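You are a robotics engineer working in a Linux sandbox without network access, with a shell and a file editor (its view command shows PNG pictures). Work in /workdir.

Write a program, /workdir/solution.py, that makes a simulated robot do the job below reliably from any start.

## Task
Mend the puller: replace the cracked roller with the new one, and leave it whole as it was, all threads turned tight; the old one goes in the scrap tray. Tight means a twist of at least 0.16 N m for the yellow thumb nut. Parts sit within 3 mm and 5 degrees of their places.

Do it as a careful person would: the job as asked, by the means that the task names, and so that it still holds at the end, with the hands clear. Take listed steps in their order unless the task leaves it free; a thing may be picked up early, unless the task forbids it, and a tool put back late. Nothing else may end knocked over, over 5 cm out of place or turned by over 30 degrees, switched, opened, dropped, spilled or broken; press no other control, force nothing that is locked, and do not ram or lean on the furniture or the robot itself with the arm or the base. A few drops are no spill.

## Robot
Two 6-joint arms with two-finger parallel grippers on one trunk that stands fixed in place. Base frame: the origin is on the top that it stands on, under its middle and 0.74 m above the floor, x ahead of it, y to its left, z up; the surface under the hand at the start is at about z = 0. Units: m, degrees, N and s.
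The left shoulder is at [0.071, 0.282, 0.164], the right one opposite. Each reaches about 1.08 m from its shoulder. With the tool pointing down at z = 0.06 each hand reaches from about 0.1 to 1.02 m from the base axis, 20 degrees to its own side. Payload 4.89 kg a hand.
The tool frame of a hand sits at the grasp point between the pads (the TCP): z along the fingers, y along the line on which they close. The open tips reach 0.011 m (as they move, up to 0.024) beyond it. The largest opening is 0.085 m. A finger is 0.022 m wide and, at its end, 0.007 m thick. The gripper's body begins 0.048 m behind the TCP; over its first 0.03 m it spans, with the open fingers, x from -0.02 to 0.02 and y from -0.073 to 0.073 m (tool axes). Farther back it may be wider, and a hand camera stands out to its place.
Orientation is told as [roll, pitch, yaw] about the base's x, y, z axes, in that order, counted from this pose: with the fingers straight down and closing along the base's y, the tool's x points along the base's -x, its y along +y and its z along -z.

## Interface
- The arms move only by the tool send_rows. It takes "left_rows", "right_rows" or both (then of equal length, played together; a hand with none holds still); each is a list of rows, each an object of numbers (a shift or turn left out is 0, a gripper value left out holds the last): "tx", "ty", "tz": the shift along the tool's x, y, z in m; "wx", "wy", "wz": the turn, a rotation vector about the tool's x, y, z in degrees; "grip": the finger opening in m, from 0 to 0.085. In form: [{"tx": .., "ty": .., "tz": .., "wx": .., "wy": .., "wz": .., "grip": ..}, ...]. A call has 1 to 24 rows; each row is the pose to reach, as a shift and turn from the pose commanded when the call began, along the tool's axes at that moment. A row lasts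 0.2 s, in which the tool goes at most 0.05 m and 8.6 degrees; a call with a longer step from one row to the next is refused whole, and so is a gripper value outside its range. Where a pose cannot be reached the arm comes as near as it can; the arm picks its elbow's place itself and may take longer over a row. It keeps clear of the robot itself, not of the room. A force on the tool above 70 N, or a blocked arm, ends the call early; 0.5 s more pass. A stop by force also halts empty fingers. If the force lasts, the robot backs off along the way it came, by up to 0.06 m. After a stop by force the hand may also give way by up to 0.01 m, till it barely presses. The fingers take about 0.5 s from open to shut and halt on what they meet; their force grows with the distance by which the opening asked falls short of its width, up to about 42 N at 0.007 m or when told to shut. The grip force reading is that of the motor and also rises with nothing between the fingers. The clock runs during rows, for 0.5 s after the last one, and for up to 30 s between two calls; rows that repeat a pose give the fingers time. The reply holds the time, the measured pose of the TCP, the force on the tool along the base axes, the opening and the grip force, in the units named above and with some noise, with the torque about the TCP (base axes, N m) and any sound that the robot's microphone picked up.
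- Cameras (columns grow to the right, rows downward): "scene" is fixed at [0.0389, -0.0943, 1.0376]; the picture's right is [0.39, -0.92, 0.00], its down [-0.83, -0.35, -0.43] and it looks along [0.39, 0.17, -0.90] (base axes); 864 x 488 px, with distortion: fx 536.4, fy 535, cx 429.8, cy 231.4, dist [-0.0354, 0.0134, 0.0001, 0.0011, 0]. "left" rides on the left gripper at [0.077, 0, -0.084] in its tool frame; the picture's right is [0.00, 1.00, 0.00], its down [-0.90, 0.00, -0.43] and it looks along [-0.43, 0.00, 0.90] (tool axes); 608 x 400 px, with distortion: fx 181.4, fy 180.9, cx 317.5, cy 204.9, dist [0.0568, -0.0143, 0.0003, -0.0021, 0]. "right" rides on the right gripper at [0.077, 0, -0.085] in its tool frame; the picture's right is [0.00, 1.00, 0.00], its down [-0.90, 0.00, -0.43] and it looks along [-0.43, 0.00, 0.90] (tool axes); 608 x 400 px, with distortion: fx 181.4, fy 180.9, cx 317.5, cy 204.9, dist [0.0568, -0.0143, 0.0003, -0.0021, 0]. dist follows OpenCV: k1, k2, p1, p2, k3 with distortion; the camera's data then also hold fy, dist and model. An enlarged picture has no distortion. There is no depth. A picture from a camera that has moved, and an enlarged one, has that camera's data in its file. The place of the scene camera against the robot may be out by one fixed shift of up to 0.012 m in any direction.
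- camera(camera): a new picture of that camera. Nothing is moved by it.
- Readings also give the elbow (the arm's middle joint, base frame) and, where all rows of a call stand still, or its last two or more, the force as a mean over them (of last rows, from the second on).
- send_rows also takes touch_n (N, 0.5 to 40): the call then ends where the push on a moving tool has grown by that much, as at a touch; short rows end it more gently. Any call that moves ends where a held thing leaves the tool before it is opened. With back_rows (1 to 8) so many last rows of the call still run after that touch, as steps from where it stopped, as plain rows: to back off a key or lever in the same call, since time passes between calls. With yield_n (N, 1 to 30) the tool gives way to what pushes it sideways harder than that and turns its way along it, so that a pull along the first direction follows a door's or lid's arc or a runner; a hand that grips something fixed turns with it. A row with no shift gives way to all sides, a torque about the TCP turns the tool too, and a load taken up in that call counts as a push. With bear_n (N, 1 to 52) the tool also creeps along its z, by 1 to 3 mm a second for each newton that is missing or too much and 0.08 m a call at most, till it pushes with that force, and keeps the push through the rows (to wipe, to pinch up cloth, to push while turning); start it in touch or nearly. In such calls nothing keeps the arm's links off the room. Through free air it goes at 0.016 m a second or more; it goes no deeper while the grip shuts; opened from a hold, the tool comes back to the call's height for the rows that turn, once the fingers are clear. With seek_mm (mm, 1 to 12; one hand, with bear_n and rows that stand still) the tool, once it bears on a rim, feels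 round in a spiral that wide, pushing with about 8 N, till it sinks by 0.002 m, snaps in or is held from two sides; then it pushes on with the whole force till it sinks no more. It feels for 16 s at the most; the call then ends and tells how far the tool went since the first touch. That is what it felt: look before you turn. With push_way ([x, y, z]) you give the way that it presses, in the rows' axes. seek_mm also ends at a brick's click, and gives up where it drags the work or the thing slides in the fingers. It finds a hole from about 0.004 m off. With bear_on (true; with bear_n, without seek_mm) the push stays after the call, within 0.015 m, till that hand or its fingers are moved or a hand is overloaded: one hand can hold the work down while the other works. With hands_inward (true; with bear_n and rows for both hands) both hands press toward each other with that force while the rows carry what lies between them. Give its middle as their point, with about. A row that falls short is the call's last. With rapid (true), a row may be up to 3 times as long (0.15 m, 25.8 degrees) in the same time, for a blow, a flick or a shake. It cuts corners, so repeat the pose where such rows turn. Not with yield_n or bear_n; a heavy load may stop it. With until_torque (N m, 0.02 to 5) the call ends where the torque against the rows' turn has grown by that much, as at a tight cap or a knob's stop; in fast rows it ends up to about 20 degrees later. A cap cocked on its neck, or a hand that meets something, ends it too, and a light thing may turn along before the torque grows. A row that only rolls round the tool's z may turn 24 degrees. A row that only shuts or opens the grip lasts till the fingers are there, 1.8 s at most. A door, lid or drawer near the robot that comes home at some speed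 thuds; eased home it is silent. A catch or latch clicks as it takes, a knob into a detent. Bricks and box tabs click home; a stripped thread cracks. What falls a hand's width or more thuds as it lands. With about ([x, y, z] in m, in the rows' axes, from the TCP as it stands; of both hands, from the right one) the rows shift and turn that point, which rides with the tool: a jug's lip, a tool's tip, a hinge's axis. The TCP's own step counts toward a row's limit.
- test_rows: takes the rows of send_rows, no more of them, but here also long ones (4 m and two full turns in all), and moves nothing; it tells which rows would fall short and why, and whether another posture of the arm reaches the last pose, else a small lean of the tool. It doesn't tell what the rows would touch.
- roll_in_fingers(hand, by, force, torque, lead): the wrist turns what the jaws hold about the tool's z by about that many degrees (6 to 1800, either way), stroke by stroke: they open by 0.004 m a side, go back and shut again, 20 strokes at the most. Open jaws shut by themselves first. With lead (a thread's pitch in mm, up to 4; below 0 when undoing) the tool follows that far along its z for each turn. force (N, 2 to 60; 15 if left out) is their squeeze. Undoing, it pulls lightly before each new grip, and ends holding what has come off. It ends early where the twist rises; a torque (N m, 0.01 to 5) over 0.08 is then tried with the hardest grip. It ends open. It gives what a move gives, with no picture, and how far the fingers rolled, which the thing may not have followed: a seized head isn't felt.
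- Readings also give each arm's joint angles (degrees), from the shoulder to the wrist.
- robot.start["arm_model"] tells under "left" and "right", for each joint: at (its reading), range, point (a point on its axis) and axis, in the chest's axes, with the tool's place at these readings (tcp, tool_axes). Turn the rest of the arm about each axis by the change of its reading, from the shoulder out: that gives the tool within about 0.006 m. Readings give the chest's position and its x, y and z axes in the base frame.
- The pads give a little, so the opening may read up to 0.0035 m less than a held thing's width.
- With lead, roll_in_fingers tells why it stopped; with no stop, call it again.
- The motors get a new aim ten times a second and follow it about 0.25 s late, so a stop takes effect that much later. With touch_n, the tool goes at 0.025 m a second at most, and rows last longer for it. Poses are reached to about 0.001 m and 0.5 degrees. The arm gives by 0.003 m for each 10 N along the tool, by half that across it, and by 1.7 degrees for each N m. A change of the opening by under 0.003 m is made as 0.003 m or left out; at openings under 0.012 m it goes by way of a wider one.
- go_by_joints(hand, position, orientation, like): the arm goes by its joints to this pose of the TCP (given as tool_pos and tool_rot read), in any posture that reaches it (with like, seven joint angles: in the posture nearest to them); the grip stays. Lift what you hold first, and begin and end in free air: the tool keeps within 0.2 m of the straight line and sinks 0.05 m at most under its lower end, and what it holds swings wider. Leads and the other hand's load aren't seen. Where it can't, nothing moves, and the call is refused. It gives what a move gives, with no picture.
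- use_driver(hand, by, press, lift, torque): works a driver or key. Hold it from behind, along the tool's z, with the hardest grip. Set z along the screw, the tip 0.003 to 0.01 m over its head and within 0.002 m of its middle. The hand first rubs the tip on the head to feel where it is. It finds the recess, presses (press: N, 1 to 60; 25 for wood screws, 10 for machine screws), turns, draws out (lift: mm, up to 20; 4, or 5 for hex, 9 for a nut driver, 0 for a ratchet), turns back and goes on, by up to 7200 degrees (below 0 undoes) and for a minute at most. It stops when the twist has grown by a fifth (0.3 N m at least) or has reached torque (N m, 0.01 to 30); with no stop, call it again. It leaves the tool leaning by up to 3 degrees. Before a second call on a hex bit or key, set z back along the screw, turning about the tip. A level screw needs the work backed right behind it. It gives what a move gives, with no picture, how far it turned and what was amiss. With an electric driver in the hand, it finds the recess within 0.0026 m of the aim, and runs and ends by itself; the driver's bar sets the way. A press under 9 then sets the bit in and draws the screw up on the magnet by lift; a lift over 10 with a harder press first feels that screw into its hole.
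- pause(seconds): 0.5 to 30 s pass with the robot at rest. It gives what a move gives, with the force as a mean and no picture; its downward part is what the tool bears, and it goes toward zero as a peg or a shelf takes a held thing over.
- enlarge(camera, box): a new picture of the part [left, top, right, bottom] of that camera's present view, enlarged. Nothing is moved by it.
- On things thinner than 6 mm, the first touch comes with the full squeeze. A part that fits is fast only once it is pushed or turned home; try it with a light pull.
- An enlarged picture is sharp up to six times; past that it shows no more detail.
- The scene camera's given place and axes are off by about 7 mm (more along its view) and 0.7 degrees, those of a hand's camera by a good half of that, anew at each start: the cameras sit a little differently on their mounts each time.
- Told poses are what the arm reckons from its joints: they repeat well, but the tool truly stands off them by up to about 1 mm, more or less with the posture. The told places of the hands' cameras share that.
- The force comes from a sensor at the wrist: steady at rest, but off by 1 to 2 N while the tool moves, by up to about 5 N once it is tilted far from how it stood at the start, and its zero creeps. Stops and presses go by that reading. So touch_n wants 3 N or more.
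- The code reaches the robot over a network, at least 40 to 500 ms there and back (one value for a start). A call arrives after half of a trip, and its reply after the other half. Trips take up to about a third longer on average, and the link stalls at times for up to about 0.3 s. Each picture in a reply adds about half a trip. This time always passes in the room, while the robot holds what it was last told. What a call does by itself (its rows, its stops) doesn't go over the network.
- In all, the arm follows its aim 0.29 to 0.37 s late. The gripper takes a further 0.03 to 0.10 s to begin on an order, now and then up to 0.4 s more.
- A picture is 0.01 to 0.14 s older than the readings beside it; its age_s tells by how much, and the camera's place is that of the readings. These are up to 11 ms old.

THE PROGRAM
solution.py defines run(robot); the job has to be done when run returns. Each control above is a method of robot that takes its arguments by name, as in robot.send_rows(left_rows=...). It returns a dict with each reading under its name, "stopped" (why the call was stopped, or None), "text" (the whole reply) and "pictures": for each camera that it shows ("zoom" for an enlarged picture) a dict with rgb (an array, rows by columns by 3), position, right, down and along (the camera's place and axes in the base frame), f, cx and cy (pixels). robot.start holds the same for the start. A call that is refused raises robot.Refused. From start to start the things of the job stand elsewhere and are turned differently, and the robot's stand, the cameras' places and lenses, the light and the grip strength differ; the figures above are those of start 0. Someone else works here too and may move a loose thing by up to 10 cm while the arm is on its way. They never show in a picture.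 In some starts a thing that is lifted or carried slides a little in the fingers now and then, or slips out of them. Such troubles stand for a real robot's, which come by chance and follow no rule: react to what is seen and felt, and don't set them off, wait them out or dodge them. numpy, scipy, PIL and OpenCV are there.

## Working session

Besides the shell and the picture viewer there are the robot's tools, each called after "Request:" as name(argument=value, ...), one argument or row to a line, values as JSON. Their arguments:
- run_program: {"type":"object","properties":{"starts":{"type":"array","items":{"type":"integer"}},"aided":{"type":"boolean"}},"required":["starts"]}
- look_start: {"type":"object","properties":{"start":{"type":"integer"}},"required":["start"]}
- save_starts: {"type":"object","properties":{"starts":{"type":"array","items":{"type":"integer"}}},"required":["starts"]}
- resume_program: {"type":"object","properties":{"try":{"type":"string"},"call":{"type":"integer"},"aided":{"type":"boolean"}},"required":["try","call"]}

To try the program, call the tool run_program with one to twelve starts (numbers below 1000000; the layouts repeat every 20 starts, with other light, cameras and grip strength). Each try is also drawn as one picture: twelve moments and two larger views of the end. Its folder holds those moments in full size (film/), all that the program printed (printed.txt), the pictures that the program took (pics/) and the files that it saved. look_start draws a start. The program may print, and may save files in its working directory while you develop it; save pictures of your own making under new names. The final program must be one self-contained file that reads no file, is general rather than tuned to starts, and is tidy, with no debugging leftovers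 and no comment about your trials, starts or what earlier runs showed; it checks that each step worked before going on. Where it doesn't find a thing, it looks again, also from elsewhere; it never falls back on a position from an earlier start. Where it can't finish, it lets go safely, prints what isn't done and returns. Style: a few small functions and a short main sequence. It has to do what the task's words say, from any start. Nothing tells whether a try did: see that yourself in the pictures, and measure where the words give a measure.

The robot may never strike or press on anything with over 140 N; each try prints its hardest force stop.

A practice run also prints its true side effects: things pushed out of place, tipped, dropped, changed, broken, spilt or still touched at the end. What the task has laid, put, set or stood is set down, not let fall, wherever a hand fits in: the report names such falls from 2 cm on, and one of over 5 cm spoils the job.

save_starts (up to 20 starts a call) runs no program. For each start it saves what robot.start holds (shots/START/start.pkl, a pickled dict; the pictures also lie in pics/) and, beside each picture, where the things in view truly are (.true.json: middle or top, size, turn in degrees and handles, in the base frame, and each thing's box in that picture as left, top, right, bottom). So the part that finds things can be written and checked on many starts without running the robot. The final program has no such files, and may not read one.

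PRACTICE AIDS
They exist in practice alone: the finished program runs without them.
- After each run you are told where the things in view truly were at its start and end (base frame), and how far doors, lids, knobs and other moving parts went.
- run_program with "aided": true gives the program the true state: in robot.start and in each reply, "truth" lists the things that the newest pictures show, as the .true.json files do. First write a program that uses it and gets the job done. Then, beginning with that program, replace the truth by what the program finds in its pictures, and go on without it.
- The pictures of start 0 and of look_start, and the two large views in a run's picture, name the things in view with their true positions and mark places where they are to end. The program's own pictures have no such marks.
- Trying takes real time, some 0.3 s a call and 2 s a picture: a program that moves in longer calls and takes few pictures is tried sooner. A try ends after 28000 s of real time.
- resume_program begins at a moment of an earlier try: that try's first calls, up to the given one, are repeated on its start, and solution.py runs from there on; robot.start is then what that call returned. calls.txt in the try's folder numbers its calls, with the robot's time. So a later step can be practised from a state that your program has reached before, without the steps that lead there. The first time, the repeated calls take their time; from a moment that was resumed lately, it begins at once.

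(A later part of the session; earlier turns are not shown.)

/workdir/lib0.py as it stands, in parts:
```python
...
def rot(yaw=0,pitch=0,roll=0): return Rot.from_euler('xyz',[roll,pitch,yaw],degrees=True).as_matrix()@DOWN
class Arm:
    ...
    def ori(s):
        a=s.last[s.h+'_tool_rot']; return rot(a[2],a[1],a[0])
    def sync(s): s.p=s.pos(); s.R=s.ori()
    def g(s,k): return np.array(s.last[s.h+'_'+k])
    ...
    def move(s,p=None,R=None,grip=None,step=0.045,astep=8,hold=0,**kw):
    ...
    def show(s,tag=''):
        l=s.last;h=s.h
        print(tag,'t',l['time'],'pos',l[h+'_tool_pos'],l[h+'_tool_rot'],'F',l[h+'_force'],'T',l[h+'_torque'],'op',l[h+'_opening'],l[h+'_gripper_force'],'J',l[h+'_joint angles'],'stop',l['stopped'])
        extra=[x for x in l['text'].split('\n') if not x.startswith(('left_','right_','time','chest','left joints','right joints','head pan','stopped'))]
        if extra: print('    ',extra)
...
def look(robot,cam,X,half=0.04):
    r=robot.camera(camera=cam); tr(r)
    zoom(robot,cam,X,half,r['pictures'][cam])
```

Request:
resume_program(
  try="runs/008_start0",
  call=121,
  aided=true,
)

```text
start 0: the program ran to its end; ended at 349 s after 43 calls; force stops 0; side effects: wp nut is still touched; picture: runs/009_start0/film.png
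truly, at the start (base frame, m): new roller middle [0.343, 0.23, 0.02], turned 41.0 degrees; guide flange middle [0.3, 0.024, 0.098], turned -90.0 degrees; yellow thumb nut middle [0.3, 0.024, 0.114], turned -90.0 degrees; cracked roller middle [0.3, 0.024, 0.07], turned -90.0 degrees; scrap tray top [0.3, -0.27, 0.004], turned 90.0 degrees; leaflet middle [0.546, -0.043, 0.133], turned -93.0 degrees; thread cone middle [0.453, -0.4, 0.068], turned 3.0 degrees; scrap tray middle [0.3, -0.27, 0.015], turned -90.0 degrees
truly, at the end (base frame, m): new roller middle [0.3, 0.024, 0.07], turned 30.0 degrees; guide flange middle [0.203, 0.239, 0.008], turned -90.0 degrees; yellow thumb nut middle [0.3, 0.024, 0.141], turned -90.0 degrees; cracked roller middle [0.3, -0.24, 0.024], turned -90.0 degrees; scrap tray top [0.3, -0.27, 0.004], turned 90.0 degrees; leaflet middle [0.546, -0.043, 0.133], turned -93.0 degrees; scrap tray middle [0.3, -0.27, 0.015], turned -90.0 degrees
0.3, 0.024, 0.07] 30.0 0
     guide flange [0.203, 0.239, 0.008] -90.0 0
     yellow thumb nut [0.2, 0.149, 0.008] -90.0 0
     cracked roller [0.3, -0.24, 0.024] -90.0 0
-90 left hand would fall short: row 1 (row 1: the arm would meet the robot's body; short by 0.019 m and 0.0 degrees; no clear posture reaches the last pose from here; it does with the tool turned by [0.0, 15.0, 0.0] degrees about the base axes)
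-60 left hand would fall short: row 1 (row 1: the arm would meet the robot's body; short by 0.019 m and 4.0 degrees; no clear posture reaches the last pose from here; it does with the tool turned by [-7.0, 13.0, 0.0] degrees about the base axes)
-30 left hand would fall short: row 1 (row 1: the arm would meet the robot's body; short by 0.018 m and 8.0 degrees; no clear posture reaches the last pose from here; it does with the tool turned by [-4.0, 15.0, 0.0] degrees about the base axes)
0 left hand would fall short: row 1 (row 1: the arm would meet the robot's body; short by 0.018 m and 12.0 degrees; no clear posture reaches the last pose from here; it does with the tool turned by [0.0, 15.0, 0.0] degrees about the base axes)
30 left hand would fall short: row 1 (row 1: the arm would meet the robot's body; short by 0.018 m and 17.0 degrees; no clear posture reaches the last pose from here; it does with the tool turned by [-7.0, 13.0, 0.0] degrees about the base axes)
60 left hand would fall short: row 1 (row 1: the arm would meet the robot's body; short by 0.018 m and 21.0 degrees; no clear posture reaches the last pose from here; it does with the tool turned by [-8.0, -13.0, 0.0] degrees about the base axes)
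90 left hand would fall short: row 1 (row 1: the arm would meet the robot's body; short by 0.018 m and 25.0 degrees; no clear posture reaches the last pose from here; it does with the tool turned by [0.0, -15.0, 0.0] degrees about the base axes)
120 left hand would fall short: row 1 (row 1: joint 6 at its end (1 is at the shoulder); short by 0.042 m and 49.0 degrees; no clear posture reaches the last pose from here; it does with the tool turned by [-4.0, -14.0, 0.0] degrees about the base axes)
nut t 345.9 pos [0.2, 0.15, 0.0258] [0.0, 0.1, -90.0] F [0.1, 0.1, -0.6] T [-0.04, -0.01, 0.0] op 0.0299 42.4 J [36.5, -7.7, 0.0, 151.7, 143.9, 90.1, -53.5] stop None
     new roller [0.3, 0.024, 0.07] 30.0 0
     guide flange [0.203, 0.239, 0.008] -90.0 0
     yellow thumb nut [0.3, 0.024, 0.141] -90.0 0
     cracked roller [0.3, -0.24, 0.024] -90.0 0
```

```bash
cd /workdir; grep -E '^ins|new roller' runs/009_start0/printed.txt | cut -c1-150;  tail -32 runs/009_start0/calls.txt | tr '\n' ';'
```

```text
ins 0 0 30 t 309.7 pos [0.3002, 0.024, 0.1245] [0.2, 0.1, -60.4] F [0.0, -0.1, 1.4] T [0.02, -0.05, -0.02] op 0.0499 41.9 J [42.1, 2.7, 0.0, 121.7, 12
     new roller [0.3, 0.024, 0.104] 60.0 0
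ins 0 0 12 t 315.2 pos [0.3001, 0.0241, 0.1241] [0.2, 0.1, -77.9] F [-0.5, 0.6, -0.2] T [-0.01, -0.05, -0.02] op 0.0499 40.8 J [42.1, 2.8, 0.0, 121.8,
     new roller [0.3, 0.024, 0.103] 42.0 0
ins 0 0 6 t 320.7 pos [0.3004, 0.024, 0.1126] [-0.3, -0.2, -83.7] F [0.1, 0.3, -1.4] T [-0.04, 0.0, -0.03] op 0.0499 41.3 J [41.7, 3.8, 0.0, 122.8, 12
     new roller [0.3, 0.024, 0.092] 36.0 0
ins 0.002 0 0 t 325.7 pos [0.3009, 0.0238, 0.1246] [0.3, 0.0, -90.0] F [-0.2, -0.3, -1.4] T [0.06, -0.03, -0.03] op 0.0499 41.6 J [42.0, 2.7, 0.0, 121
     new roller [0.301, 0.024, 0.104] 30.0 0
ins 0 0.003 0 t 330.7 pos [0.3004, 0.026, 0.1264] [-0.1, -0.4, -90.0] F [0.3, -2.7, -1.5] T [-0.18, -0.05, -0.02] op 0.0499 41.3 J [41.5, 2.2, 0.0, 12
     new roller [0.3, 0.026, 0.106] 30.0 1
ins 0 0 0 t 336.8 pos [0.3002, 0.0244, 0.1008] [0.1, 0.4, -90.0] F [0.2, -0.6, -1.6] T [-0.08, -0.02, -0.04] op 0.0499 41.2 J [42.1, 5.1, 0.0, 123.4, 
     new roller [0.3, 0.024, 0.08] 30.0 0
     new roller [0.3, 0.024, 0.07] 30.0 0
     new roller [0.3, 0.024, 0.07] 30.0 0
133 322.1 s send_rows;134 322.9 s send_rows;135 325.7 s send_rows;136 325.8 s camera;137 327.1 s send_rows;138 328.0 s send_rows;139 330.7 s send_rows;140 330.8 s camera;141 332.1 s send_rows;142 333.0 s send_rows;143 336.8 s send_rows;144 336.9 s camera;145 338.0 s send_rows;146 339.0 s send_rows;147 339.1 s camera;148 339.2 s enlarge;149 341.1 s send_rows;150 341.2 s test_rows;151 341.3 s test_rows;152 341.4 s test_rows;153 341.4 s test_rows;154 341.5 s test_rows;155 341.6 s test_rows;156 341.7 s test_rows;157 341.8 s test_rows;158 343.0 s send_rows;159 344.3 s send_rows;160 345.9 s send_rows;161 347.2 s send_rows;162 348.7 s send_rows;163 348.8 s camera;164 348.9 s enlarge;
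```

```bash
cd /workdir; cat > body.py <<'E'
def run(robot):
    L=Arm(robot,'left'); R=Arm(robot,'right')
    S=np.array([0.3,0.024,0])
    L.move(S+[0,0,0.168],rot(-90))
    for dx,dy,dyaw,mode in ((0,0,0,'t'),(0.001,0.001,3,'t'),(0.001,0.001,3,'y'),(0.001,0.001,3,'b'),(0.001,0.001,3,'by'),(0.001,0.001,20,'twist'),(0,0,0,'by')):
        L.move(S+[dx,dy,0.168],rot(-90+dyaw))
        L.move(S+[dx,dy,0.13],step=0.02,touch_n=8)
        if mode=='t': L.move(S+[dx,dy,0.08],step=0.005,touch_n=15)
        if mode=='y': L.move(S+[dx,dy,0.08],step=0.005,touch_n=12,yield_n=2)
        if mode=='b': L.move(hold=14,bear_n=10); L.sync()
        if mode=='by': L.move(hold=14,bear_n=10,yield_n=2); L.sync()
        if mode=='twist':
            L.move(hold=4,bear_n=6); L.sync(); L.show('bear')
            L.move(R=rot(-90-20),astep=2,bear_n=6,until_torque=0.15); L.sync()
        L.show(f'ins {dx} {dy} {dyaw} {mode}')
        r=robot.camera(camera='left'); print([ (t['centre'],t['yaw'],t['tilt']) for t in r['truth'] if t['name']=='new roller'])
        if (dx,dy,dyaw,mode)!=(0,0,0,'by'): L.move([L.p[0],L.p[1],0.168],step=0.01); L.show('out')
    L.move(grip=0.065); L.sync(); L.move(S+[0,0,0.16],rot(-90)); look(robot,'left',S+[0,0,0.09])
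    F=np.array([0.203,0.239,0])
    Rl=rot(0,15); off=-Rl[:,2]*0.019
    L.move(F+off+[0,0,0.14],Rl,grip=0.045); L.move(F+off+[0,0,0.012]); L.move(grip=0); L.show('flange')
    L.move(F+off+[0,0,0.15]); L.move(S+off+[0,0,0.14]); look(robot,'left',S+[0,0,0.14])
    L.move(S+off+[0,0,0.09],step=0.004,touch_n=6); L.show('flange on')
    L.move(grip=0.045); L.move(S+off+[0,0,0.15]);  look(robot,'left',S+[0,0,0.1])
    N=np.array([0.2,0.149,0])
    L.move(N+[0,0,0.16],rot(0)); L.move(N+[0,0,0.026]); L.move(grip=0); L.show('nut'); L.move(N+[0,0,0.16]); L.move(S+[0,0,0.16]); 
    L.move(S+[0,0,0.13],step=0.003,touch_n=4); L.show('nut on'); look(robot,'left',S+[0,0,0.13])
E
cat lib0.py body.py > solution.py
```

```text
(no output)
```

Request:
resume_program(
  try="runs/008_start0",
  call=121,
  aided=true,
)

```text
start 0: the program ran to its end; ended at 389 s after 60 calls; force stops 0; side effects: wp nut is still touched; picture: runs/010_start0/film.png
truly, at the start (base frame, m): new roller middle [0.343, 0.23, 0.02], turned 41.0 degrees; guide flange middle [0.3, 0.024, 0.098], turned -90.0 degrees; yellow thumb nut middle [0.3, 0.024, 0.114], turned -90.0 degrees; cracked roller middle [0.3, 0.024, 0.07], turned -90.0 degrees; scrap tray top [0.3, -0.27, 0.004], turned 90.0 degrees; leaflet middle [0.546, -0.043, 0.133], turned -93.0 degrees; thread cone middle [0.453, -0.4, 0.068], turned 3.0 degrees; scrap tray middle [0.3, -0.27, 0.015], turned -90.0 degrees
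truly, at the end (base frame, m): new roller middle [0.3, 0.024, 0.07], turned 30.0 degrees; guide flange middle [0.301, 0.024, 0.098], turned -89.0 degrees; yellow thumb nut middle [0.3, 0.024, 0.122], turned -90.0 degrees; cracked roller middle [0.3, -0.24, 0.024], turned -90.0 degrees; scrap tray top [0.3, -0.27, 0.004], turned 90.0 degrees; leaflet middle [0.546, -0.043, 0.133], turned -93.0 degrees; scrap tray middle [0.3, -0.27, 0.015], turned -90.0 degrees
2, -29.0] stop None
ins 0.001 0.001 20 twist t 355.4 pos [0.3002, 0.0244, 0.1201] [0.0, 0.0, -97.5] F [-0.2, 0.7, -1.0] T [0.04, -0.06, 0.0] op 0.0499 41.5 J [41.9, 3.1, 0.0, 122.2, 125.3, 90.0, -55.6] stop stopped in row 16 (left hand): the torque grew by the amount asked; the commanded pose is now the measured one
[([0.3, 0.024, 0.099], 23.0, 0)]
out t 357.2 pos [0.2997, 0.0246, 0.1683] [0.0, 0.0, -97.4] F [-0.1, 0.2, -1.6] T [-0.03, -0.02, -0.02] op 0.0499 41.3 J [41.9, -0.9, 0.0, 118.0, 117.2, 90.0, -55.5] stop None
ins 0 0 0 by t 363.9 pos [0.3001, 0.0238, 0.0906] [0.1, 0.0, -90.0] F [0.5, 0.2, 6.8] T [-0.01, -0.04, 0.01] op 0.0499 41.0 J [42.0, 6.0, 0.0, 124.4, 130.5, 90.1, -48.0] stop None
[([0.3, 0.024, 0.07], 30.0, 0)]
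     new roller [0.3, 0.024, 0.07] 30.0 0
     guide flange [0.203, 0.239, 0.008] -90.0 0
     yellow thumb nut [0.2, 0.149, 0.008] -90.0 0
     cracked roller [0.3, -0.24, 0.024] -90.0 0
flange t 372.4 pos [0.2061, 0.2391, 0.0297] [0.0, 15.0, 0.3] F [-1.6, -0.1, 13.2] T [-0.17, -0.11, -0.08] op 0.026 42.2 J [11.9, -17.8, 0.0, 153.3, 120.9, 86.8, 11.7] stop None
     new roller [0.3, 0.024, 0.07] 30.0 0
     guide flange [0.302, 0.025, 0.133] -90.0 0
     yellow thumb nut [0.2, 0.149, 0.008] -90.0 0
     cracked roller [0.3, -0.24, 0.024] -90.0 0
flange on t 377.3 pos [0.3032, 0.0247, 0.1489] [-0.2, 15.3, 0.2] F [-3.7, -1.4, -1.3] T [-0.07, -0.05, -0.03] op 0.026 41.7 J [36.5, 5.0, 0.0, 112.9, 105.7, 80.8, 35.8] stop stopped in row 4 (left hand): the force on the tool changed by as much as was asked; the commanded pose now lies on the row's line, as far along as the tool got
     new roller [0.3, 0.024, 0.07] 30.0 0
     guide flange [0.301, 0.024, 0.098] -89.0 0
     yellow thumb nut [0.2, 0.149, 0.008] -90.0 0
     cracked roller [0.3, -0.24, 0.024] -90.0 0
nut t 383.9 pos [0.2013, 0.1495, 0.0264] [-0.1, 0.0, 0.2] F [0.2, 0.3, -0.3] T [-0.06, 0.0, -0.02] op 0.0299 42.0 J [36.3, -7.7, 0.0, 151.6, 144.0, 89.9, 36.5] stop None
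nut on t 389.0 pos [0.3015, 0.0243, 0.14] [-0.1, 0.0, 0.2] F [-0.4, 0.3, 0.4] T [-0.05, -0.09, -0.02] op 0.0299 41.9 J [41.8, 1.4, 0.0, 120.4, 121.9, 90.0, 42.0] stop stopped in row 9 (left hand): the force on the tool changed by as much as was asked; the commanded pose now lies on the row's line, as far along as the tool got
     new roller [0.3, 0.024, 0.07] 30.0 0
     guide flange [0.301, 0.024, 0.098] -89.0 0
     yellow thumb nut [0.3, 0.024, 0.122] -90.0 0
     cracked roller [0.3, -0.24, 0.024] -90.0 0
```

```bash
cd /workdir; head -22 runs/010_start0/printed.txt | sed -E 's/J \[[^]]*\]//' | cut -c1-230;  tail -8 runs/010_start0/calls.txt | tr '\n' ';'
cat > body.py <<'E'
def run(robot):
    L=Arm(robot,'left'); R=Arm(robot,'right')
    S=np.array([0.3,0.024,0])
    L.move(hold=3,bear_n=4); L.sync(); L.show('bear')
    for k in range(6):
        t0=time.time()
        L.last=robot.roll_in_fingers(hand='left',by=900,force=30,lead=1.25,torque=0.25); L.show('roll'); print(time.time()-t0)
        look(robot,'left',S+[0,0,0.12])
        if L.last['stopped']: break
E
cat lib0.py body.py > solution.py
```

```text
ins 0 0 0 t t 312.1 pos [0.3002, 0.0236, 0.0907] [0.2, 0.2, -90.4] F [-0.5, 0.3, 1.1] T [0.02, 0.02, 0.0] op 0.0499 40.9  stop stopped in row 10 (left hand): the force on the tool changed by as much as was asked; the commanded pos
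[([0.3, 0.024, 0.07], 30.0, 0)]
out t 314.5 pos [0.3002, 0.0242, 0.1681] [0.3, 0.2, -90.4] F [-0.2, -0.2, -0.9] T [0.02, -0.05, -0.02] op 0.0499 41.0  stop None
ins 0.001 0.001 3 t t 320.1 pos [0.3003, 0.0242, 0.0907] [-0.2, 0.0, -87.0] F [-3.4, -1.3, 0.9] T [-0.06, -0.06, -0.03] op 0.0499 41.5  stop stopped in row 10 (left hand): the force on the tool changed by as much as was asked; the
[([0.3, 0.024, 0.07], 33.0, 0)]
out t 322.5 pos [0.3014, 0.0254, 0.1685] [-0.2, 0.0, -87.0] F [-0.3, -0.2, -1.8] T [-0.01, -0.05, -0.02] op 0.0499 41.3  stop None
ins 0.001 0.001 3 y t 326.8 pos [0.3005, 0.0245, 0.1236] [0.0, -0.7, -87.1] F [-0.7, -0.7, -2.2] T [0.0, 0.04, -0.02] op 0.0499 41.2  stop stopped in row 4 (left hand): the force on the tool changed by as much as was asked; the co
[([0.3, 0.024, 0.103], 33.0, 1)]
out t 328.6 pos [0.3004, 0.0249, 0.1688] [0.0, -0.6, -87.1] F [0.5, 0.0, -1.3] T [-0.02, 0.06, -0.04] op 0.0499 41.3  stop None
ins 0.001 0.001 3 b t 335.3 pos [0.3005, 0.0245, 0.1063] [-0.1, -0.2, -87.2] F [-2.2, -3.9, 1.6] T [-0.11, 0.04, -0.03] op 0.0499 41.2  stop None
[([0.3, 0.024, 0.086], 33.0, 1)]
out t 337.5 pos [0.3011, 0.0253, 0.1673] [0.0, 0.1, -87.2] F [-0.1, 0.2, -1.7] T [-0.06, -0.04, 0.0] op 0.0499 41.5  stop None
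ins 0.001 0.001 3 by t 344.2 pos [0.3002, 0.0242, 0.0952] [-0.3, -0.4, -86.7] F [0.6, -0.3, -0.2] T [-0.06, 0.0, 0.01] op 0.0499 40.9  stop None
[([0.3, 0.024, 0.075], 33.0, 1)]
out t 346.6 pos [0.2995, 0.0252, 0.1676] [-0.3, -0.4, -86.7] F [-0.6, 0.9, -1.7] T [-0.16, -0.1, -0.01] op 0.0499 41.7  stop None
bear t 351.7 pos [0.3005, 0.025, 0.1253] [-0.6, -0.5, -70.4] F [-3.5, -1.6, 4.1] T [-0.13, 0.16, -0.02] op 0.0499 41.7  stop None
ins 0.001 0.001 20 twist t 355.4 pos [0.3002, 0.0244, 0.1201] [0.0, 0.0, -97.5] F [-0.2, 0.7, -1.0] T [0.04, -0.06, 0.0] op 0.0499 41.5  stop stopped in row 16 (left hand): the torque grew by the amount asked; the commanded pose i
[([0.3, 0.024, 0.099], 23.0, 0)]
out t 357.2 pos [0.2997, 0.0246, 0.1683] [0.0, 0.0, -97.4] F [-0.1, 0.2, -1.6] T [-0.03, -0.02, -0.02] op 0.0499 41.3  stop None
ins 0 0 0 by t 363.9 pos [0.3001, 0.0238, 0.0906] [0.1, 0.0, -90.0] F [0.5, 0.2, 6.8] T [-0.01, -0.04, 0.01] op 0.0499 41.0  stop None
[([0.3, 0.024, 0.07], 30.0, 0)]
     new roller [0.3, 0.024, 0.07] 30.0 0
174 381.0 s send_rows;175 382.2 s send_rows;176 383.9 s send_rows;177 385.2 s send_rows;178 386.6 s send_rows;179 389.0 s send_rows;180 389.1 s camera;181 389.2 s enlarge;
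```

Request:
resume_program(
  try="runs/010_start0",
  call=179,
  aided=true,
)

```text
start 0: the program ran to its end; ended at 543 s after 10 calls; force stops 0; side effects: none; picture: runs/011_start0/film.png
truly, at the start (base frame, m): new roller middle [0.343, 0.23, 0.02], turned 41.0 degrees; guide flange middle [0.3, 0.024, 0.098], turned -90.0 degrees; yellow thumb nut middle [0.3, 0.024, 0.114], turned -90.0 degrees; cracked roller middle [0.3, 0.024, 0.07], turned -90.0 degrees; scrap tray top [0.3, -0.27, 0.004], turned 90.0 degrees; leaflet middle [0.546, -0.043, 0.133], turned -93.0 degrees; thread cone middle [0.453, -0.4, 0.068], turned 3.0 degrees; scrap tray middle [0.3, -0.27, 0.015], turned -90.0 degrees
truly, at the end (base frame, m): new roller middle [0.3, 0.024, 0.07], turned 30.0 degrees; guide flange middle [0.301, 0.024, 0.098], turned -89.0 degrees; yellow thumb nut middle [0.3, 0.024, 0.114], turned -96.0 degrees; cracked roller middle [0.3, -0.24, 0.024], turned -90.0 degrees; scrap tray top [0.3, -0.27, 0.004], turned 90.0 degrees; leaflet middle [0.546, -0.043, 0.133], turned -93.0 degrees; scrap tray middle [0.3, -0.27, 0.015], turned -90.0 degrees
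bear t 390.5 pos [0.3014, 0.0241, 0.14] [-0.1, 0.0, 0.2] F [-0.6, 0.9, 2.9] T [-0.04, -0.04, -0.01] op 0.0299 41.9 J [41.8, 1.4, 0.0, 120.4, 121.9, 89.9, 42.0] stop None
roll t 443.4 pos [0.3, 0.0242, 0.1371] [0.1, -0.8, 179.6] F [-0.3, 0.7, 0.0] T [-0.12, -0.04, -0.03] op 0.0447 0.1 J [41.6, 1.7, 0.0, 120.4, 121.6, 89.4, -138.8] stop None
     ['fingers rolled: 900.0', 'strokes: 6']
30.614474773406982
     new roller [0.3, 0.024, 0.07] 30.0 0
     guide flange [0.301, 0.024, 0.098] -89.0 0
     yellow thumb nut [0.3, 0.024, 0.119] 90.0 0
     cracked roller [0.3, -0.24, 0.024] -90.0 0
roll t 506.2 pos [0.3002, 0.0238, 0.1346] [-0.7, -0.5, -179.8] F [-0.4, 0.1, 0.0] T [0.0, -0.05, -0.01] op 0.0447 0.0 J [42.0, 2.3, 0.0, 120.2, 121.6, 90.2, -137.7] stop None
     ['fingers rolled: 900.0', 'strokes: 6']
33.15485906600952
     new roller [0.3, 0.024, 0.07] 30.0 0
     guide flange [0.301, 0.024, 0.098] -89.0 0
     yellow thumb nut [0.3, 0.024, 0.116] -90.0 0
     cracked roller [0.3, -0.24, 0.024] -90.0 0
roll t 542.7 pos [0.3004, 0.0241, 0.1327] [-0.7, 0.3, -129.7] F [-0.5, 0.0, -0.4] T [0.01, -0.08, -0.03] op 0.0447 0.1 J [42.0, 2.3, 0.0, 120.5, 122.1, 90.2, -87.7] stop the twist at the wrist rose to the torque asked for
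     ['fingers rolled: 317.0', 'strokes: 4']
18.781866312026978
     new roller [0.3, 0.024, 0.07] 30.0 0
     guide flange [0.301, 0.024, 0.098] -89.0 0
     yellow thumb nut [0.3, 0.024, 0.114] -96.0 0
     cracked roller [0.3, -0.24, 0.024] -90.0 0
```

```bash
cd /workdir; tail -4 runs/011_start0/calls.txt | tr '\n' ';'
cat > body.py <<'E'
def run(robot):
    L=Arm(robot,'left'); R=Arm(robot,'right')
    S=np.array([0.3,0.024,0])
    L.move(R=rot(-90)); L.last=robot.pause(seconds=0.5); L.show('zero')
    L.move(grip=0); L.last=robot.pause(seconds=0.5); L.show('shut')
    def rep(tag):
        L.last=robot.pause(seconds=0.5)
        r=robot.camera(camera='left')
        print(tag,L.g('tool_rot'),L.g('torque'),L.g('force'),[ (t['centre'],t['yaw']) for t in r['truth'] if t['name']=='yellow thumb nut'],[x for x in L.last['text'].split('\n') if 'ound' in x or 'heard' in x])
    for y in list(range(-88,-69,3))+list(range(-75,-125,-3))+list(range(-130,-200,-10)):
        L.move(R=rot(y)); 
        x=[x for x in L.last['text'].split('\n') if not x.startswith(('left','right','time','chest','head'))]
        rep(f'{y} {x}')
E
cat lib0.py body.py > solution.py
```

```text
186 506.4 s enlarge;187 542.7 s roll_in_fingers;188 542.8 s camera;189 542.9 s enlarge;
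```

Request:
resume_program(
  try="runs/011_start0",
  call=187,
  aided=true,
)

```text
start 0: the program ran to its end; ended at 615 s after 97 calls; force stops 0; side effects: wp nut is still touched; picture: runs/012_start0/film.png
truly, at the start (base frame, m): new roller middle [0.343, 0.23, 0.02], turned 41.0 degrees; guide flange middle [0.3, 0.024, 0.098], turned -90.0 degrees; yellow thumb nut middle [0.3, 0.024, 0.114], turned -90.0 degrees; cracked roller middle [0.3, 0.024, 0.07], turned -90.0 degrees; scrap tray top [0.3, -0.27, 0.004], turned 90.0 degrees; leaflet middle [0.546, -0.043, 0.133], turned -93.0 degrees; thread cone middle [0.453, -0.4, 0.068], turned 3.0 degrees; scrap tray middle [0.3, -0.27, 0.015], turned -90.0 degrees
truly, at the end (base frame, m): new roller middle [0.3, 0.024, 0.07], turned 30.0 degrees; guide flange middle [0.301, 0.024, 0.098], turned -89.0 degrees; yellow thumb nut middle [0.3, 0.024, 0.114], turned -100.0 degrees; cracked roller middle [0.3, -0.24, 0.024], turned -90.0 degrees; scrap tray top [0.3, -0.27, 0.004], turned 90.0 degrees; leaflet middle [0.546, -0.043, 0.133], turned -93.0 degrees; scrap tray middle [0.3, -0.27, 0.015], turned -90.0 degrees
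 [] [ -0.4   0.1 -70.1] [-0.07 -0.11 -0.04] [-0.5  0.5  0.4] [([0.3, 0.024, 0.114], -76.0)] []
-75 [] [ -0.4   0.1 -75.2] [-0.11 -0.01  0.  ] [0.1 0.7 0.2] [([0.3, 0.024, 0.114], -81.0)] []
-78 [] [ -0.4   0.1 -78.1] [-0.03 -0.01  0.  ] [0.  0.2 0.2] [([0.3, 0.024, 0.114], -84.0)] []
-81 [] [ -0.4   0.1 -81.2] [-0.06 -0.08  0.  ] [-0.4  0.4 -0.1] [([0.3, 0.024, 0.114], -87.0)] []
-84 [] [ -0.4   0.1 -84. ] [-0.01 -0.09 -0.01] [-0.6  0.2 -0.3] [([0.3, 0.024, 0.114], -90.0)] []
-87 [] [ -0.4   0.1 -87.2] [-0.07 -0.05 -0.01] [-0.4  0.6  0. ] [([0.3, 0.024, 0.114], -93.0)] []
-90 [] [ -0.4   0.1 -90.1] [-0.06 -0.11 -0.01] [-0.8  0.5  0.6] [([0.3, 0.024, 0.114], -96.0)] []
-93 [] [ -0.4   0.1 -92.9] [-0.02 -0.05 -0.01] [-0.3  0.3  0.1] [([0.3, 0.024, 0.114], -99.0)] []
-96 [] [ -0.4   0.1 -95. ] [-0.05 -0.04  0.55] [-0.4  0.5 -0.1] [([0.3, 0.024, 0.114], -100.0)] []
-99 [] [ -0.2   0.1 -98.4] [-0.13 -0.2   0.46] [-1.3  0.3 -0.5] [([0.3, 0.024, 0.114], -100.0)] []
-102 [] [  -0.3    0.1 -101.5] [0.03 0.1  0.38] [ 0.3 -0.2 -0.2] [([0.3, 0.024, 0.114], -100.0)] []
-105 [] [  -0.2    0.  -104.7] [-0.07 -0.08  0.24] [-0.6  0.5 -0.2] [([0.3, 0.024, 0.114], -100.0)] []
-108 [] [  -0.2    0.  -107.7] [-0.07 -0.04  0.24] [-0.5  0.5  0.4] [([0.3, 0.024, 0.114], -100.0)] []
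-111 [] [  -0.3    0.  -110.9] [0.03 0.   0.05] [ 0.1 -0.2 -0.2] [([0.3, 0.024, 0.114], -99.0)] []
-114 [] [  -0.2    0.  -113.5] [-0.03 -0.02  0.31] [-0.2  0.5  0.2] [([0.3, 0.024, 0.114], -100.0)] []
-117 [] [  -0.1    0.  -116.5] [-0.08 -0.14  0.51] [-0.8  0.5  0.1] [([0.3, 0.024, 0.114], -100.0)] []
-120 [] [   0.1    0.  -118.8] [-0.11 -0.23  0.69] [-1.6  1.  -0.7] [([0.3, 0.024, 0.114], -100.0)] []
-123 [] [   0.2   -0.1 -122. ] [-0.03 -0.09  0.65] [-0.6  0.  -0.7] [([0.3, 0.024, 0.114], -100.0)] []
-130 [] [   0.    -0.1 -129.5] [0.   0.07 0.45] [ 0.8  0.4 -0.4] [([0.3, 0.024, 0.114], -100.0)] []
-140 [] [  -0.2   -0.1 -140. ] [-0.06  0.02  0.07] [0.  0.2 0.6] [([0.3, 0.024, 0.114], -99.0)] []
-150 [] [  -0.3   -0.1 -148.9] [ 0.09 -0.01  0.62] [ 0.  -0.7 -0.9] [([0.3, 0.024, 0.114], -100.0)] []
-160 [] [   0.1   -0.1 -159.4] [-0.08 -0.07  0.41] [-0.3  0.  -0.3] [([0.3, 0.024, 0.114], -100.0)] []
-170 [] [   0.2   -0.1 -170. ] [-0.07 -0.02  0.08] [ 0.2  0.3 -0.8] [([0.3, 0.024, 0.114], -99.0)] []
-180 [] [   0.1   -0.2 -178.9] [ 0.01 -0.03  0.67] [-0.2  0.  -3.8] [([0.3, 0.024, 0.114], -100.0)] []
-190 [] [  0.1  -0.3 170.4] [ 0.   -0.15  0.32] [-0.7 -0.2 -4.8] [([0.3, 0.024, 0.114], -100.0)] []
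```

```bash
cd /workdir; head -11 runs/012_start0/printed.txt | cut -c1-200
```

```text
zero t 545.5 pos [0.3004, 0.024, 0.1327] [-0.3, -0.1, -90.2] F [-0.3, 0.5, 0.4] T [-0.06, -0.04, -0.02] op 0.0447 0.0 J [41.8, 2.0, 0.0, 121.0, 122.8, 89.7, -48.5] stop None
shut t 548.2 pos [0.3004, 0.0239, 0.1329] [-0.4, 0.1, -90.2] F [0.6, 0.7, 0.3] T [-0.12, 0.24, -0.01] op 0.0296 41.9 J [41.8, 2.1, 0.0, 120.9, 122.6, 89.8, -48.4] stop None
-88 [] [ -0.4   0.1 -88.4] [-0.07 -0.06 -0.03] [-0.1  0.6 -0.2] [([0.3, 0.024, 0.114], -94.0)] []
-85 [] [ -0.4   0.1 -85.3] [-0.07 -0.01 -0.04] [0.  0.6 0. ] [([0.3, 0.024, 0.114], -91.0)] []
-82 [] [ -0.4   0.1 -82.2] [-0.04 -0.04 -0.03] [-0.1  0.5 -0.5] [([0.3, 0.024, 0.114], -88.0)] []
-79 [] [ -0.4   0.1 -79.4] [ 0.   -0.09 -0.04] [-0.4  0.1 -0.1] [([0.3, 0.024, 0.114], -85.0)] []
-76 [] [ -0.4   0.1 -76.3] [-0.04 -0.07 -0.03] [-0.3  0.4 -0.1] [([0.3, 0.024, 0.114], -82.0)] []
-73 [] [ -0.4   0.1 -73.3] [-0.11 -0.09 -0.04] [-0.5  0.8 -0.1] [([0.3, 0.024, 0.114], -79.0)] []
-70 [] [ -0.4   0.1 -70.1] [-0.07 -0.11 -0.04] [-0.5  0.5  0.4] [([0.3, 0.024, 0.114], -76.0)] []
-75 [] [ -0.4   0.1 -75.2] [-0.11 -0.01  0.  ] [0.1 0.7 0.2] [([0.3, 0.024, 0.114], -81.0)] []
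-78 [] [ -0.4   0.1 -78.1] [-0.03 -0.01  0.  ] [0.  0.2 0.2] [([0.3, 0.024, 0.114], -84.0)] []
```

```bash
cd /workdir; cat > body.py <<'E'
def run(robot):
    L=Arm(robot,'left'); R=Arm(robot,'right')
    def rep(tag):
        L.last=robot.pause(seconds=0.5)
        r=robot.camera(camera='left')
        print(tag,L.g('tool_rot'),L.g('torque'),L.g('force'),[ (t['centre'],t['yaw']) for t in r['truth'] if t['name']=='yellow thumb nut'])
    rep('0')
    for y in [-89.5,-89,-88.5,-88,-87,-86,-84,-80,-75,-80,-85,-88,-89,-90,-91,-92,-93,-94,-95,-96,-98,-100,-102,-101,-100,-99,-98,-96]:
        L.move(R=rot(y)); rep(y)
E
cat lib0.py body.py > solution.py
```

```text
(no output)
```

Request:
resume_program(
  try="runs/004_start0",
  call=16,
  aided=true,
)

```text
start 0: the program ran to its end; ended at 79 s after 86 calls; force stops 0; side effects: wp nut is still touched; picture: runs/013_start0/film.png
truly, at the start (base frame, m): new roller middle [0.343, 0.23, 0.02], turned 41.0 degrees; guide flange middle [0.3, 0.024, 0.098], turned -90.0 degrees; yellow thumb nut middle [0.3, 0.024, 0.114], turned -90.0 degrees; cracked roller middle [0.3, 0.024, 0.07], turned -90.0 degrees; scrap tray top [0.3, -0.27, 0.004], turned 90.0 degrees; leaflet middle [0.546, -0.043, 0.133], turned -93.0 degrees; thread cone middle [0.453, -0.4, 0.068], turned 3.0 degrees; scrap tray middle [0.3, -0.27, 0.015], turned -90.0 degrees
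truly, at the end (base frame, m): new roller middle [0.343, 0.23, 0.02], turned 41.0 degrees; guide flange middle [0.3, 0.024, 0.098], turned -90.0 degrees; yellow thumb nut middle [0.3, 0.024, 0.114], turned -85.0 degrees; cracked roller middle [0.3, 0.024, 0.07], turned -90.0 degrees; scrap tray top [0.3, -0.27, 0.004], turned 90.0 degrees; leaflet middle [0.546, -0.043, 0.133], turned -93.0 degrees; thread cone middle [0.453, -0.4, 0.068], turned 3.0 degrees; scrap tray middle [0.3, -0.27, 0.015], turned -90.0 degrees
 [-0.1  0.6  0.4] [([0.3, 0.024, 0.114], -90.0)]
-89 [  0.    0.1 -89.5] [-0.08 -0.01 -0.22] [0.  0.8 0.3] [([0.3, 0.024, 0.114], -90.0)]
-88.5 [  0.    0.1 -88.9] [-0.05  0.09 -0.24] [0.8 0.7 0.5] [([0.3, 0.024, 0.114], -90.0)]
-88 [  0.    0.  -88.2] [-0.09 -0.01 -0.2 ] [0.1 0.8 0.4] [([0.3, 0.024, 0.114], -89.0)]
-87 [  0.    0.  -87.5] [-0.11 -0.04 -0.2 ] [0.  0.9 0.6] [([0.3, 0.024, 0.114], -89.0)]
-86 [  0.    0.  -86.4] [-0.06  0.01 -0.2 ] [0.2 0.6 0.2] [([0.3, 0.024, 0.114], -88.0)]
-84 [  0.    0.  -84.4] [-0.13  0.01 -0.21] [0.2 1.  0. ] [([0.3, 0.024, 0.114], -86.0)]
-80 [  0.    0.  -80.3] [-0.05 -0.02 -0.18] [0.  0.7 0.4] [([0.3, 0.024, 0.114], -82.0)]
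-75 [  0.    0.  -75.3] [-0.09  0.01 -0.16] [0.5 0.7 0.5] [([0.3, 0.024, 0.114], -77.0)]
-80 [  0.    0.  -79.8] [-0.05  0.02  0.15] [0.1 0.3 0.5] [([0.3, 0.024, 0.114], -82.0)]
-85 [  0.1   0.  -84.3] [-0.01  0.    0.31] [-0.4 -0.2 -0.1] [([0.3, 0.024, 0.114], -86.0)]
-88 [  0.    0.  -87.6] [-0.07 -0.05  0.19] [-0.7  0.5  0.1] [([0.3, 0.024, 0.114], -89.0)]
-89 [  0.    0.  -88.3] [-0.08 -0.02  0.24] [-0.5  0.5  0.2] [([0.3, 0.024, 0.114], -90.0)]
-90 [  0.    0.  -89.3] [-0.05 -0.04  0.32] [-0.7  0.2  0. ] [([0.3, 0.024, 0.114], -90.0)]
-91 [  0.    0.  -90.1] [-0.03 -0.04  0.54] [-0.6 -0.1  0. ] [([0.3, 0.024, 0.114], -90.0)]
-92 [  0.   0. -91.] [0.01 0.03 0.51] [-0.2 -0.4  0.8] [([0.3, 0.024, 0.114], -90.0)]
-93 [  0.1   0.  -92. ] [-0.12  0.04  0.48] [0.  0.3 0.8] [([0.3, 0.024, 0.114], -90.0)]
-94 [  0.    0.3 -93.4] [-0.05 -0.03  0.45] [-0.4  0.4  0.2] [([0.3, 0.024, 0.114], -90.0)]
-95 [  0.1   0.3 -94.3] [-0.05  0.01  0.43] [-0.5 -0.1  0.1] [([0.3, 0.024, 0.114], -90.0)]
-96 [  0.2   0.3 -95.2] [-0.08  0.04  0.36] [-0.2  0.4  0.5] [([0.3, 0.024, 0.114], -90.0)]
-98 [  0.1   0.3 -97.3] [-0.06  0.1   0.34] [0.  0.6 0.7] [([0.3, 0.024, 0.114], -90.0)]
-100 [  0.1   0.3 -99.4] [-0.05  0.    0.27] [-0.4  0.2  0.2] [([0.3, 0.024, 0.114], -90.0)]
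-102 [   0.     0.3 -101.7] [-0.13  0.01  0.23] [-0.4  0.8  1. ] [([0.3, 0.024, 0.114], -90.0)]
-101 [  -0.1    0.3 -101.6] [-0.1   0.02 -0.19] [0.3 0.7 0.9] [([0.3, 0.024, 0.114], -90.0)]
-100 [  -0.1    0.3 -100.6] [-0.08 -0.04 -0.29] [0.  0.6 0. ] [([0.3, 0.024, 0.114], -89.0)]
-99 [ -0.1   0.3 -99.6] [-0.04 -0.06 -0.31] [-0.1  0.3  0.1] [([0.3, 0.024, 0.114], -88.0)]
-98 [ -0.1   0.3 -98.6] [-0.06 -0.06 -0.32] [-0.2  0.5  0.3] [([0.3, 0.024, 0.114], -87.0)]
-96 [ -0.1   0.3 -96.5] [-0.06 -0.02 -0.26] [0.1 0.4 0. ] [([0.3, 0.024, 0.114], -85.0)]
```

```bash
cd /workdir; cat runs/013_start0/printed.txt | cut -c1-200
```

```text
0 [  0.1  -0.3 -90. ] [-0.2   0.   -0.01] [-0.1  0.4  1.1] [([0.3, 0.024, 0.114], -90.0)]
-89.5 [  0.    0.  -89.7] [-0.14 -0.07 -0.13] [-0.1  0.6  0.4] [([0.3, 0.024, 0.114], -90.0)]
-89 [  0.    0.1 -89.5] [-0.08 -0.01 -0.22] [0.  0.8 0.3] [([0.3, 0.024, 0.114], -90.0)]
-88.5 [  0.    0.1 -88.9] [-0.05  0.09 -0.24] [0.8 0.7 0.5] [([0.3, 0.024, 0.114], -90.0)]
-88 [  0.    0.  -88.2] [-0.09 -0.01 -0.2 ] [0.1 0.8 0.4] [([0.3, 0.024, 0.114], -89.0)]
-87 [  0.    0.  -87.5] [-0.11 -0.04 -0.2 ] [0.  0.9 0.6] [([0.3, 0.024, 0.114], -89.0)]
-86 [  0.    0.  -86.4] [-0.06  0.01 -0.2 ] [0.2 0.6 0.2] [([0.3, 0.024, 0.114], -88.0)]
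-84 [  0.    0.  -84.4] [-0.13  0.01 -0.21] [0.2 1.  0. ] [([0.3, 0.024, 0.114], -86.0)]
-80 [  0.    0.  -80.3] [-0.05 -0.02 -0.18] [0.  0.7 0.4] [([0.3, 0.024, 0.114], -82.0)]
-75 [  0.    0.  -75.3] [-0.09  0.01 -0.16] [0.5 0.7 0.5] [([0.3, 0.024, 0.114], -77.0)]
-80 [  0.    0.  -79.8] [-0.05  0.02  0.15] [0.1 0.3 0.5] [([0.3, 0.024, 0.114], -82.0)]
-85 [  0.1   0.  -84.3] [-0.01  0.    0.31] [-0.4 -0.2 -0.1] [([0.3, 0.024, 0.114], -86.0)]
-88 [  0.    0.  -87.6] [-0.07 -0.05  0.19] [-0.7  0.5  0.1] [([0.3, 0.024, 0.114], -89.0)]
-89 [  0.    0.  -88.3] [-0.08 -0.02  0.24] [-0.5  0.5  0.2] [([0.3, 0.024, 0.114], -90.0)]
-90 [  0.    0.  -89.3] [-0.05 -0.04  0.32] [-0.7  0.2  0. ] [([0.3, 0.024, 0.114], -90.0)]
-91 [  0.    0.  -90.1] [-0.03 -0.04  0.54] [-0.6 -0.1  0. ] [([0.3, 0.024, 0.114], -90.0)]
-92 [  0.   0. -91.] [0.01 0.03 0.51] [-0.2 -0.4  0.8] [([0.3, 0.024, 0.114], -90.0)]
-93 [  0.1   0.  -92. ] [-0.12  0.04  0.48] [0.  0.3 0.8] [([0.3, 0.024, 0.114], -90.0)]
-94 [  0.    0.3 -93.4] [-0.05 -0.03  0.45] [-0.4  0.4  0.2] [([0.3, 0.024, 0.114], -90.0)]
-95 [  0.1   0.3 -94.3] [-0.05  0.01  0.43] [-0.5 -0.1  0.1] [([0.3, 0.024, 0.114], -90.0)]
-96 [  0.2   0.3 -95.2] [-0.08  0.04  0.36] [-0.2  0.4  0.5] [([0.3, 0.024, 0.114], -90.0)]
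-98 [  0.1   0.3 -97.3] [-0.06  0.1   0.34] [0.  0.6 0.7] [([0.3, 0.024, 0.114], -90.0)]
-100 [  0.1   0.3 -99.4] [-0.05  0.    0.27] [-0.4  0.2  0.2] [([0.3, 0.024, 0.114], -90.0)]
-102 [   0.     0.3 -101.7] [-0.13  0.01  0.23] [-0.4  0.8  1. ] [([0.3, 0.024, 0.114], -90.0)]
-101 [  -0.1    0.3 -101.6] [-0.1   0.02 -0.19] [0.3 0.7 0.9] [([0.3, 0.024, 0.114], -90.0)]
-100 [  -0.1    0.3 -100.6] [-0.08 -0.04 -0.29] [0.  0.6 0. ] [([0.3, 0.024, 0.114], -89.0)]
-99 [ -0.1   0.3 -99.6] [-0.04 -0.06 -0.31] [-0.1  0.3  0.1] [([0.3, 0.024, 0.114], -88.0)]
-98 [ -0.1   0.3 -98.6] [-0.06 -0.06 -0.32] [-0.2  0.5  0.3] [([0.3, 0.024, 0.114], -87.0)]
-96 [ -0.1   0.3 -96.5] [-0.06 -0.02 -0.26] [0.1 0.4 0. ] [([0.3, 0.024, 0.114], -85.0)]
```

```bash
cd /workdir; cat >> lib0.py <<'E'
def rep(robot,L,tag):
    L.last=robot.pause(seconds=0.5)
    r=robot.camera(camera=L.h)
    print(tag,L.g('tool_pos'),L.g('tool_rot'),L.g('torque')[2],L.g('force')[2],[ (t['centre'][2],t['yaw']) for t in r['truth'] if t['name'] in('yellow thumb nut','guide flange')])
def yawof(L): return L.g('tool_rot')[2]
E
cat > body.py <<'E'
def run(robot):
    L=Arm(robot,'left')
    L.move(R=rot(-90)); L.move(grip=0); rep(robot,L,'shut')
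    L.move(R=rot(-110),astep=1,until_torque=0.4); L.show('tighten'); rep(robot,L,'t')
    y=yawof(L)
    for d in (1,2,3,4,6,10,20):
        L.move(R=rot(y+d)); rep(robot,L,d)
    L.move(R=rot(-110),astep=1,until_torque=0.25); L.show('tighten'); rep(robot,L,'t')
    L.move(grip=0.045); rep(robot,L,'open');  L.move(grip=0); rep(robot,L,'shut')
    y=yawof(L)
    for d in (1,2,3,4,6,10):
        L.move(R=rot(y+d)); rep(robot,L,d)
E
cat lib0.py body.py > solution.py
```

```text
(no output)
```

Request:
resume_program(
  try="runs/011_start0",
  call=187,
  aided=true,
)

```text
start 0: the program ran to its end; ended at 588 s after 55 calls; force stops 0; side effects: wp nut is still touched; picture: runs/014_start0/film.png
truly, at the start (base frame, m): new roller middle [0.343, 0.23, 0.02], turned 41.0 degrees; guide flange middle [0.3, 0.024, 0.098], turned -90.0 degrees; yellow thumb nut middle [0.3, 0.024, 0.114], turned -90.0 degrees; cracked roller middle [0.3, 0.024, 0.07], turned -90.0 degrees; scrap tray top [0.3, -0.27, 0.004], turned 90.0 degrees; leaflet middle [0.546, -0.043, 0.133], turned -93.0 degrees; thread cone middle [0.453, -0.4, 0.068], turned 3.0 degrees; scrap tray middle [0.3, -0.27, 0.015], turned -90.0 degrees
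truly, at the end (base frame, m): new roller middle [0.3, 0.024, 0.07], turned 30.0 degrees; guide flange middle [0.301, 0.024, 0.098], turned -89.0 degrees; yellow thumb nut middle [0.3, 0.024, 0.114], turned -89.0 degrees; cracked roller middle [0.3, -0.24, 0.024], turned -90.0 degrees; scrap tray top [0.3, -0.27, 0.004], turned 90.0 degrees; leaflet middle [0.546, -0.043, 0.133], turned -93.0 degrees; scrap tray middle [0.3, -0.27, 0.015], turned -90.0 degrees
shut [0.3004 0.024  0.1329] [ -0.4  -0.1 -90.1] -0.02 0.4 [(0.098, -89.0), (0.114, -96.0)]
tighten t 548.5 pos [0.3004, 0.024, 0.1329] [-0.4, -0.1, -94.0] F [0.4, 0.1, 0.2] T [0.02, 0.04, -0.03] op 0.0296 41.8 J [41.8, 2.0, 0.0, 120.9, 122.7, 89.7, -52.2] stop stopped in row 7 (left hand): the torque grew by the amount asked; the commanded pose is now the measured one
t [0.3004 0.024  0.1329] [ -0.4  -0.1 -93.9] -0.04 0.0 [(0.098, -89.0), (0.114, -99.0)]
1 [0.3003 0.0239 0.1329] [ -0.3   0.2 -93.3] -0.27 -0.1 [(0.098, -89.0), (0.114, -99.0)]
2 [0.3003 0.0239 0.1328] [ -0.1   0.  -91.7] -0.03 -0.2 [(0.098, -89.0), (0.114, -98.0)]
3 [0.3003 0.0239 0.1328] [ -0.1   0.  -90.8] -0.07 -0.1 [(0.098, -89.0), (0.114, -97.0)]
4 [0.3003 0.0239 0.1328] [ -0.1   0.  -89.8] -0.04 -0.3 [(0.098, -89.0), (0.114, -96.0)]
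6 [0.3003 0.0239 0.1328] [ -0.1   0.  -87.8] -0.04 -0.6 [(0.098, -89.0), (0.114, -94.0)]
10 [0.3003 0.0239 0.1328] [ -0.1   0.  -84. ] -0.03 0.0 [(0.098, -89.0), (0.114, -90.0)]
20 [0.3003 0.0239 0.1329] [ -0.1   0.  -73.8] -0.02 -0.3 [(0.098, -89.0), (0.114, -80.0)]
tighten t 569.3 pos [0.3003, 0.0239, 0.1328] [-0.1, 0.0, -93.2] F [0.4, 0.2, -0.3] T [-0.01, 0.05, -0.01] op 0.0296 41.4 J [41.9, 2.0, 0.0, 121.0, 122.9, 89.9, -51.3] stop stopped in row 22 (left hand): the torque grew by the amount asked; the commanded pose is now the measured one
t [0.3003 0.0239 0.1328] [ -0.1   0.  -93.1] -0.03 0.3 [(0.098, -89.0), (0.114, -99.0)]
open [0.3003 0.0239 0.1328] [ -0.1   0.  -93.1] -0.02 0.0 [(0.098, -89.0), (0.114, -99.0)]
shut [0.3003 0.0238 0.133 ] [ -0.1   0.  -93.1] -0.01 0.4 [(0.098, -89.0), (0.114, -99.0)]
1 [0.3003 0.0238 0.133 ] [ -0.2   0.  -92.1] -0.03 -0.1 [(0.098, -89.0), (0.114, -98.0)]
2 [0.3003 0.0238 0.133 ] [ -0.2   0.  -91.2] -0.03 0.2 [(0.098, -89.0), (0.114, -98.0)]
3 [0.3003 0.0238 0.133 ] [ -0.2   0.  -90.2] -0.04 0.3 [(0.098, -89.0), (0.114, -97.0)]
4 [0.3003 0.0238 0.133 ] [ -0.2   0.  -89.2] -0.05 -0.1 [(0.098, -89.0), (0.114, -96.0)]
6 [0.3003 0.0238 0.133 ] [ -0.2   0.  -87.3] -0.03 -0.1 [(0.098, -89.0), (0.114, -94.0)]
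10 [0.3003 0.0238 0.133 ] [ -0.1   0.  -82.9] -0.02 -0.4 [(0.098, -89.0), (0.114, -89.0)]
```

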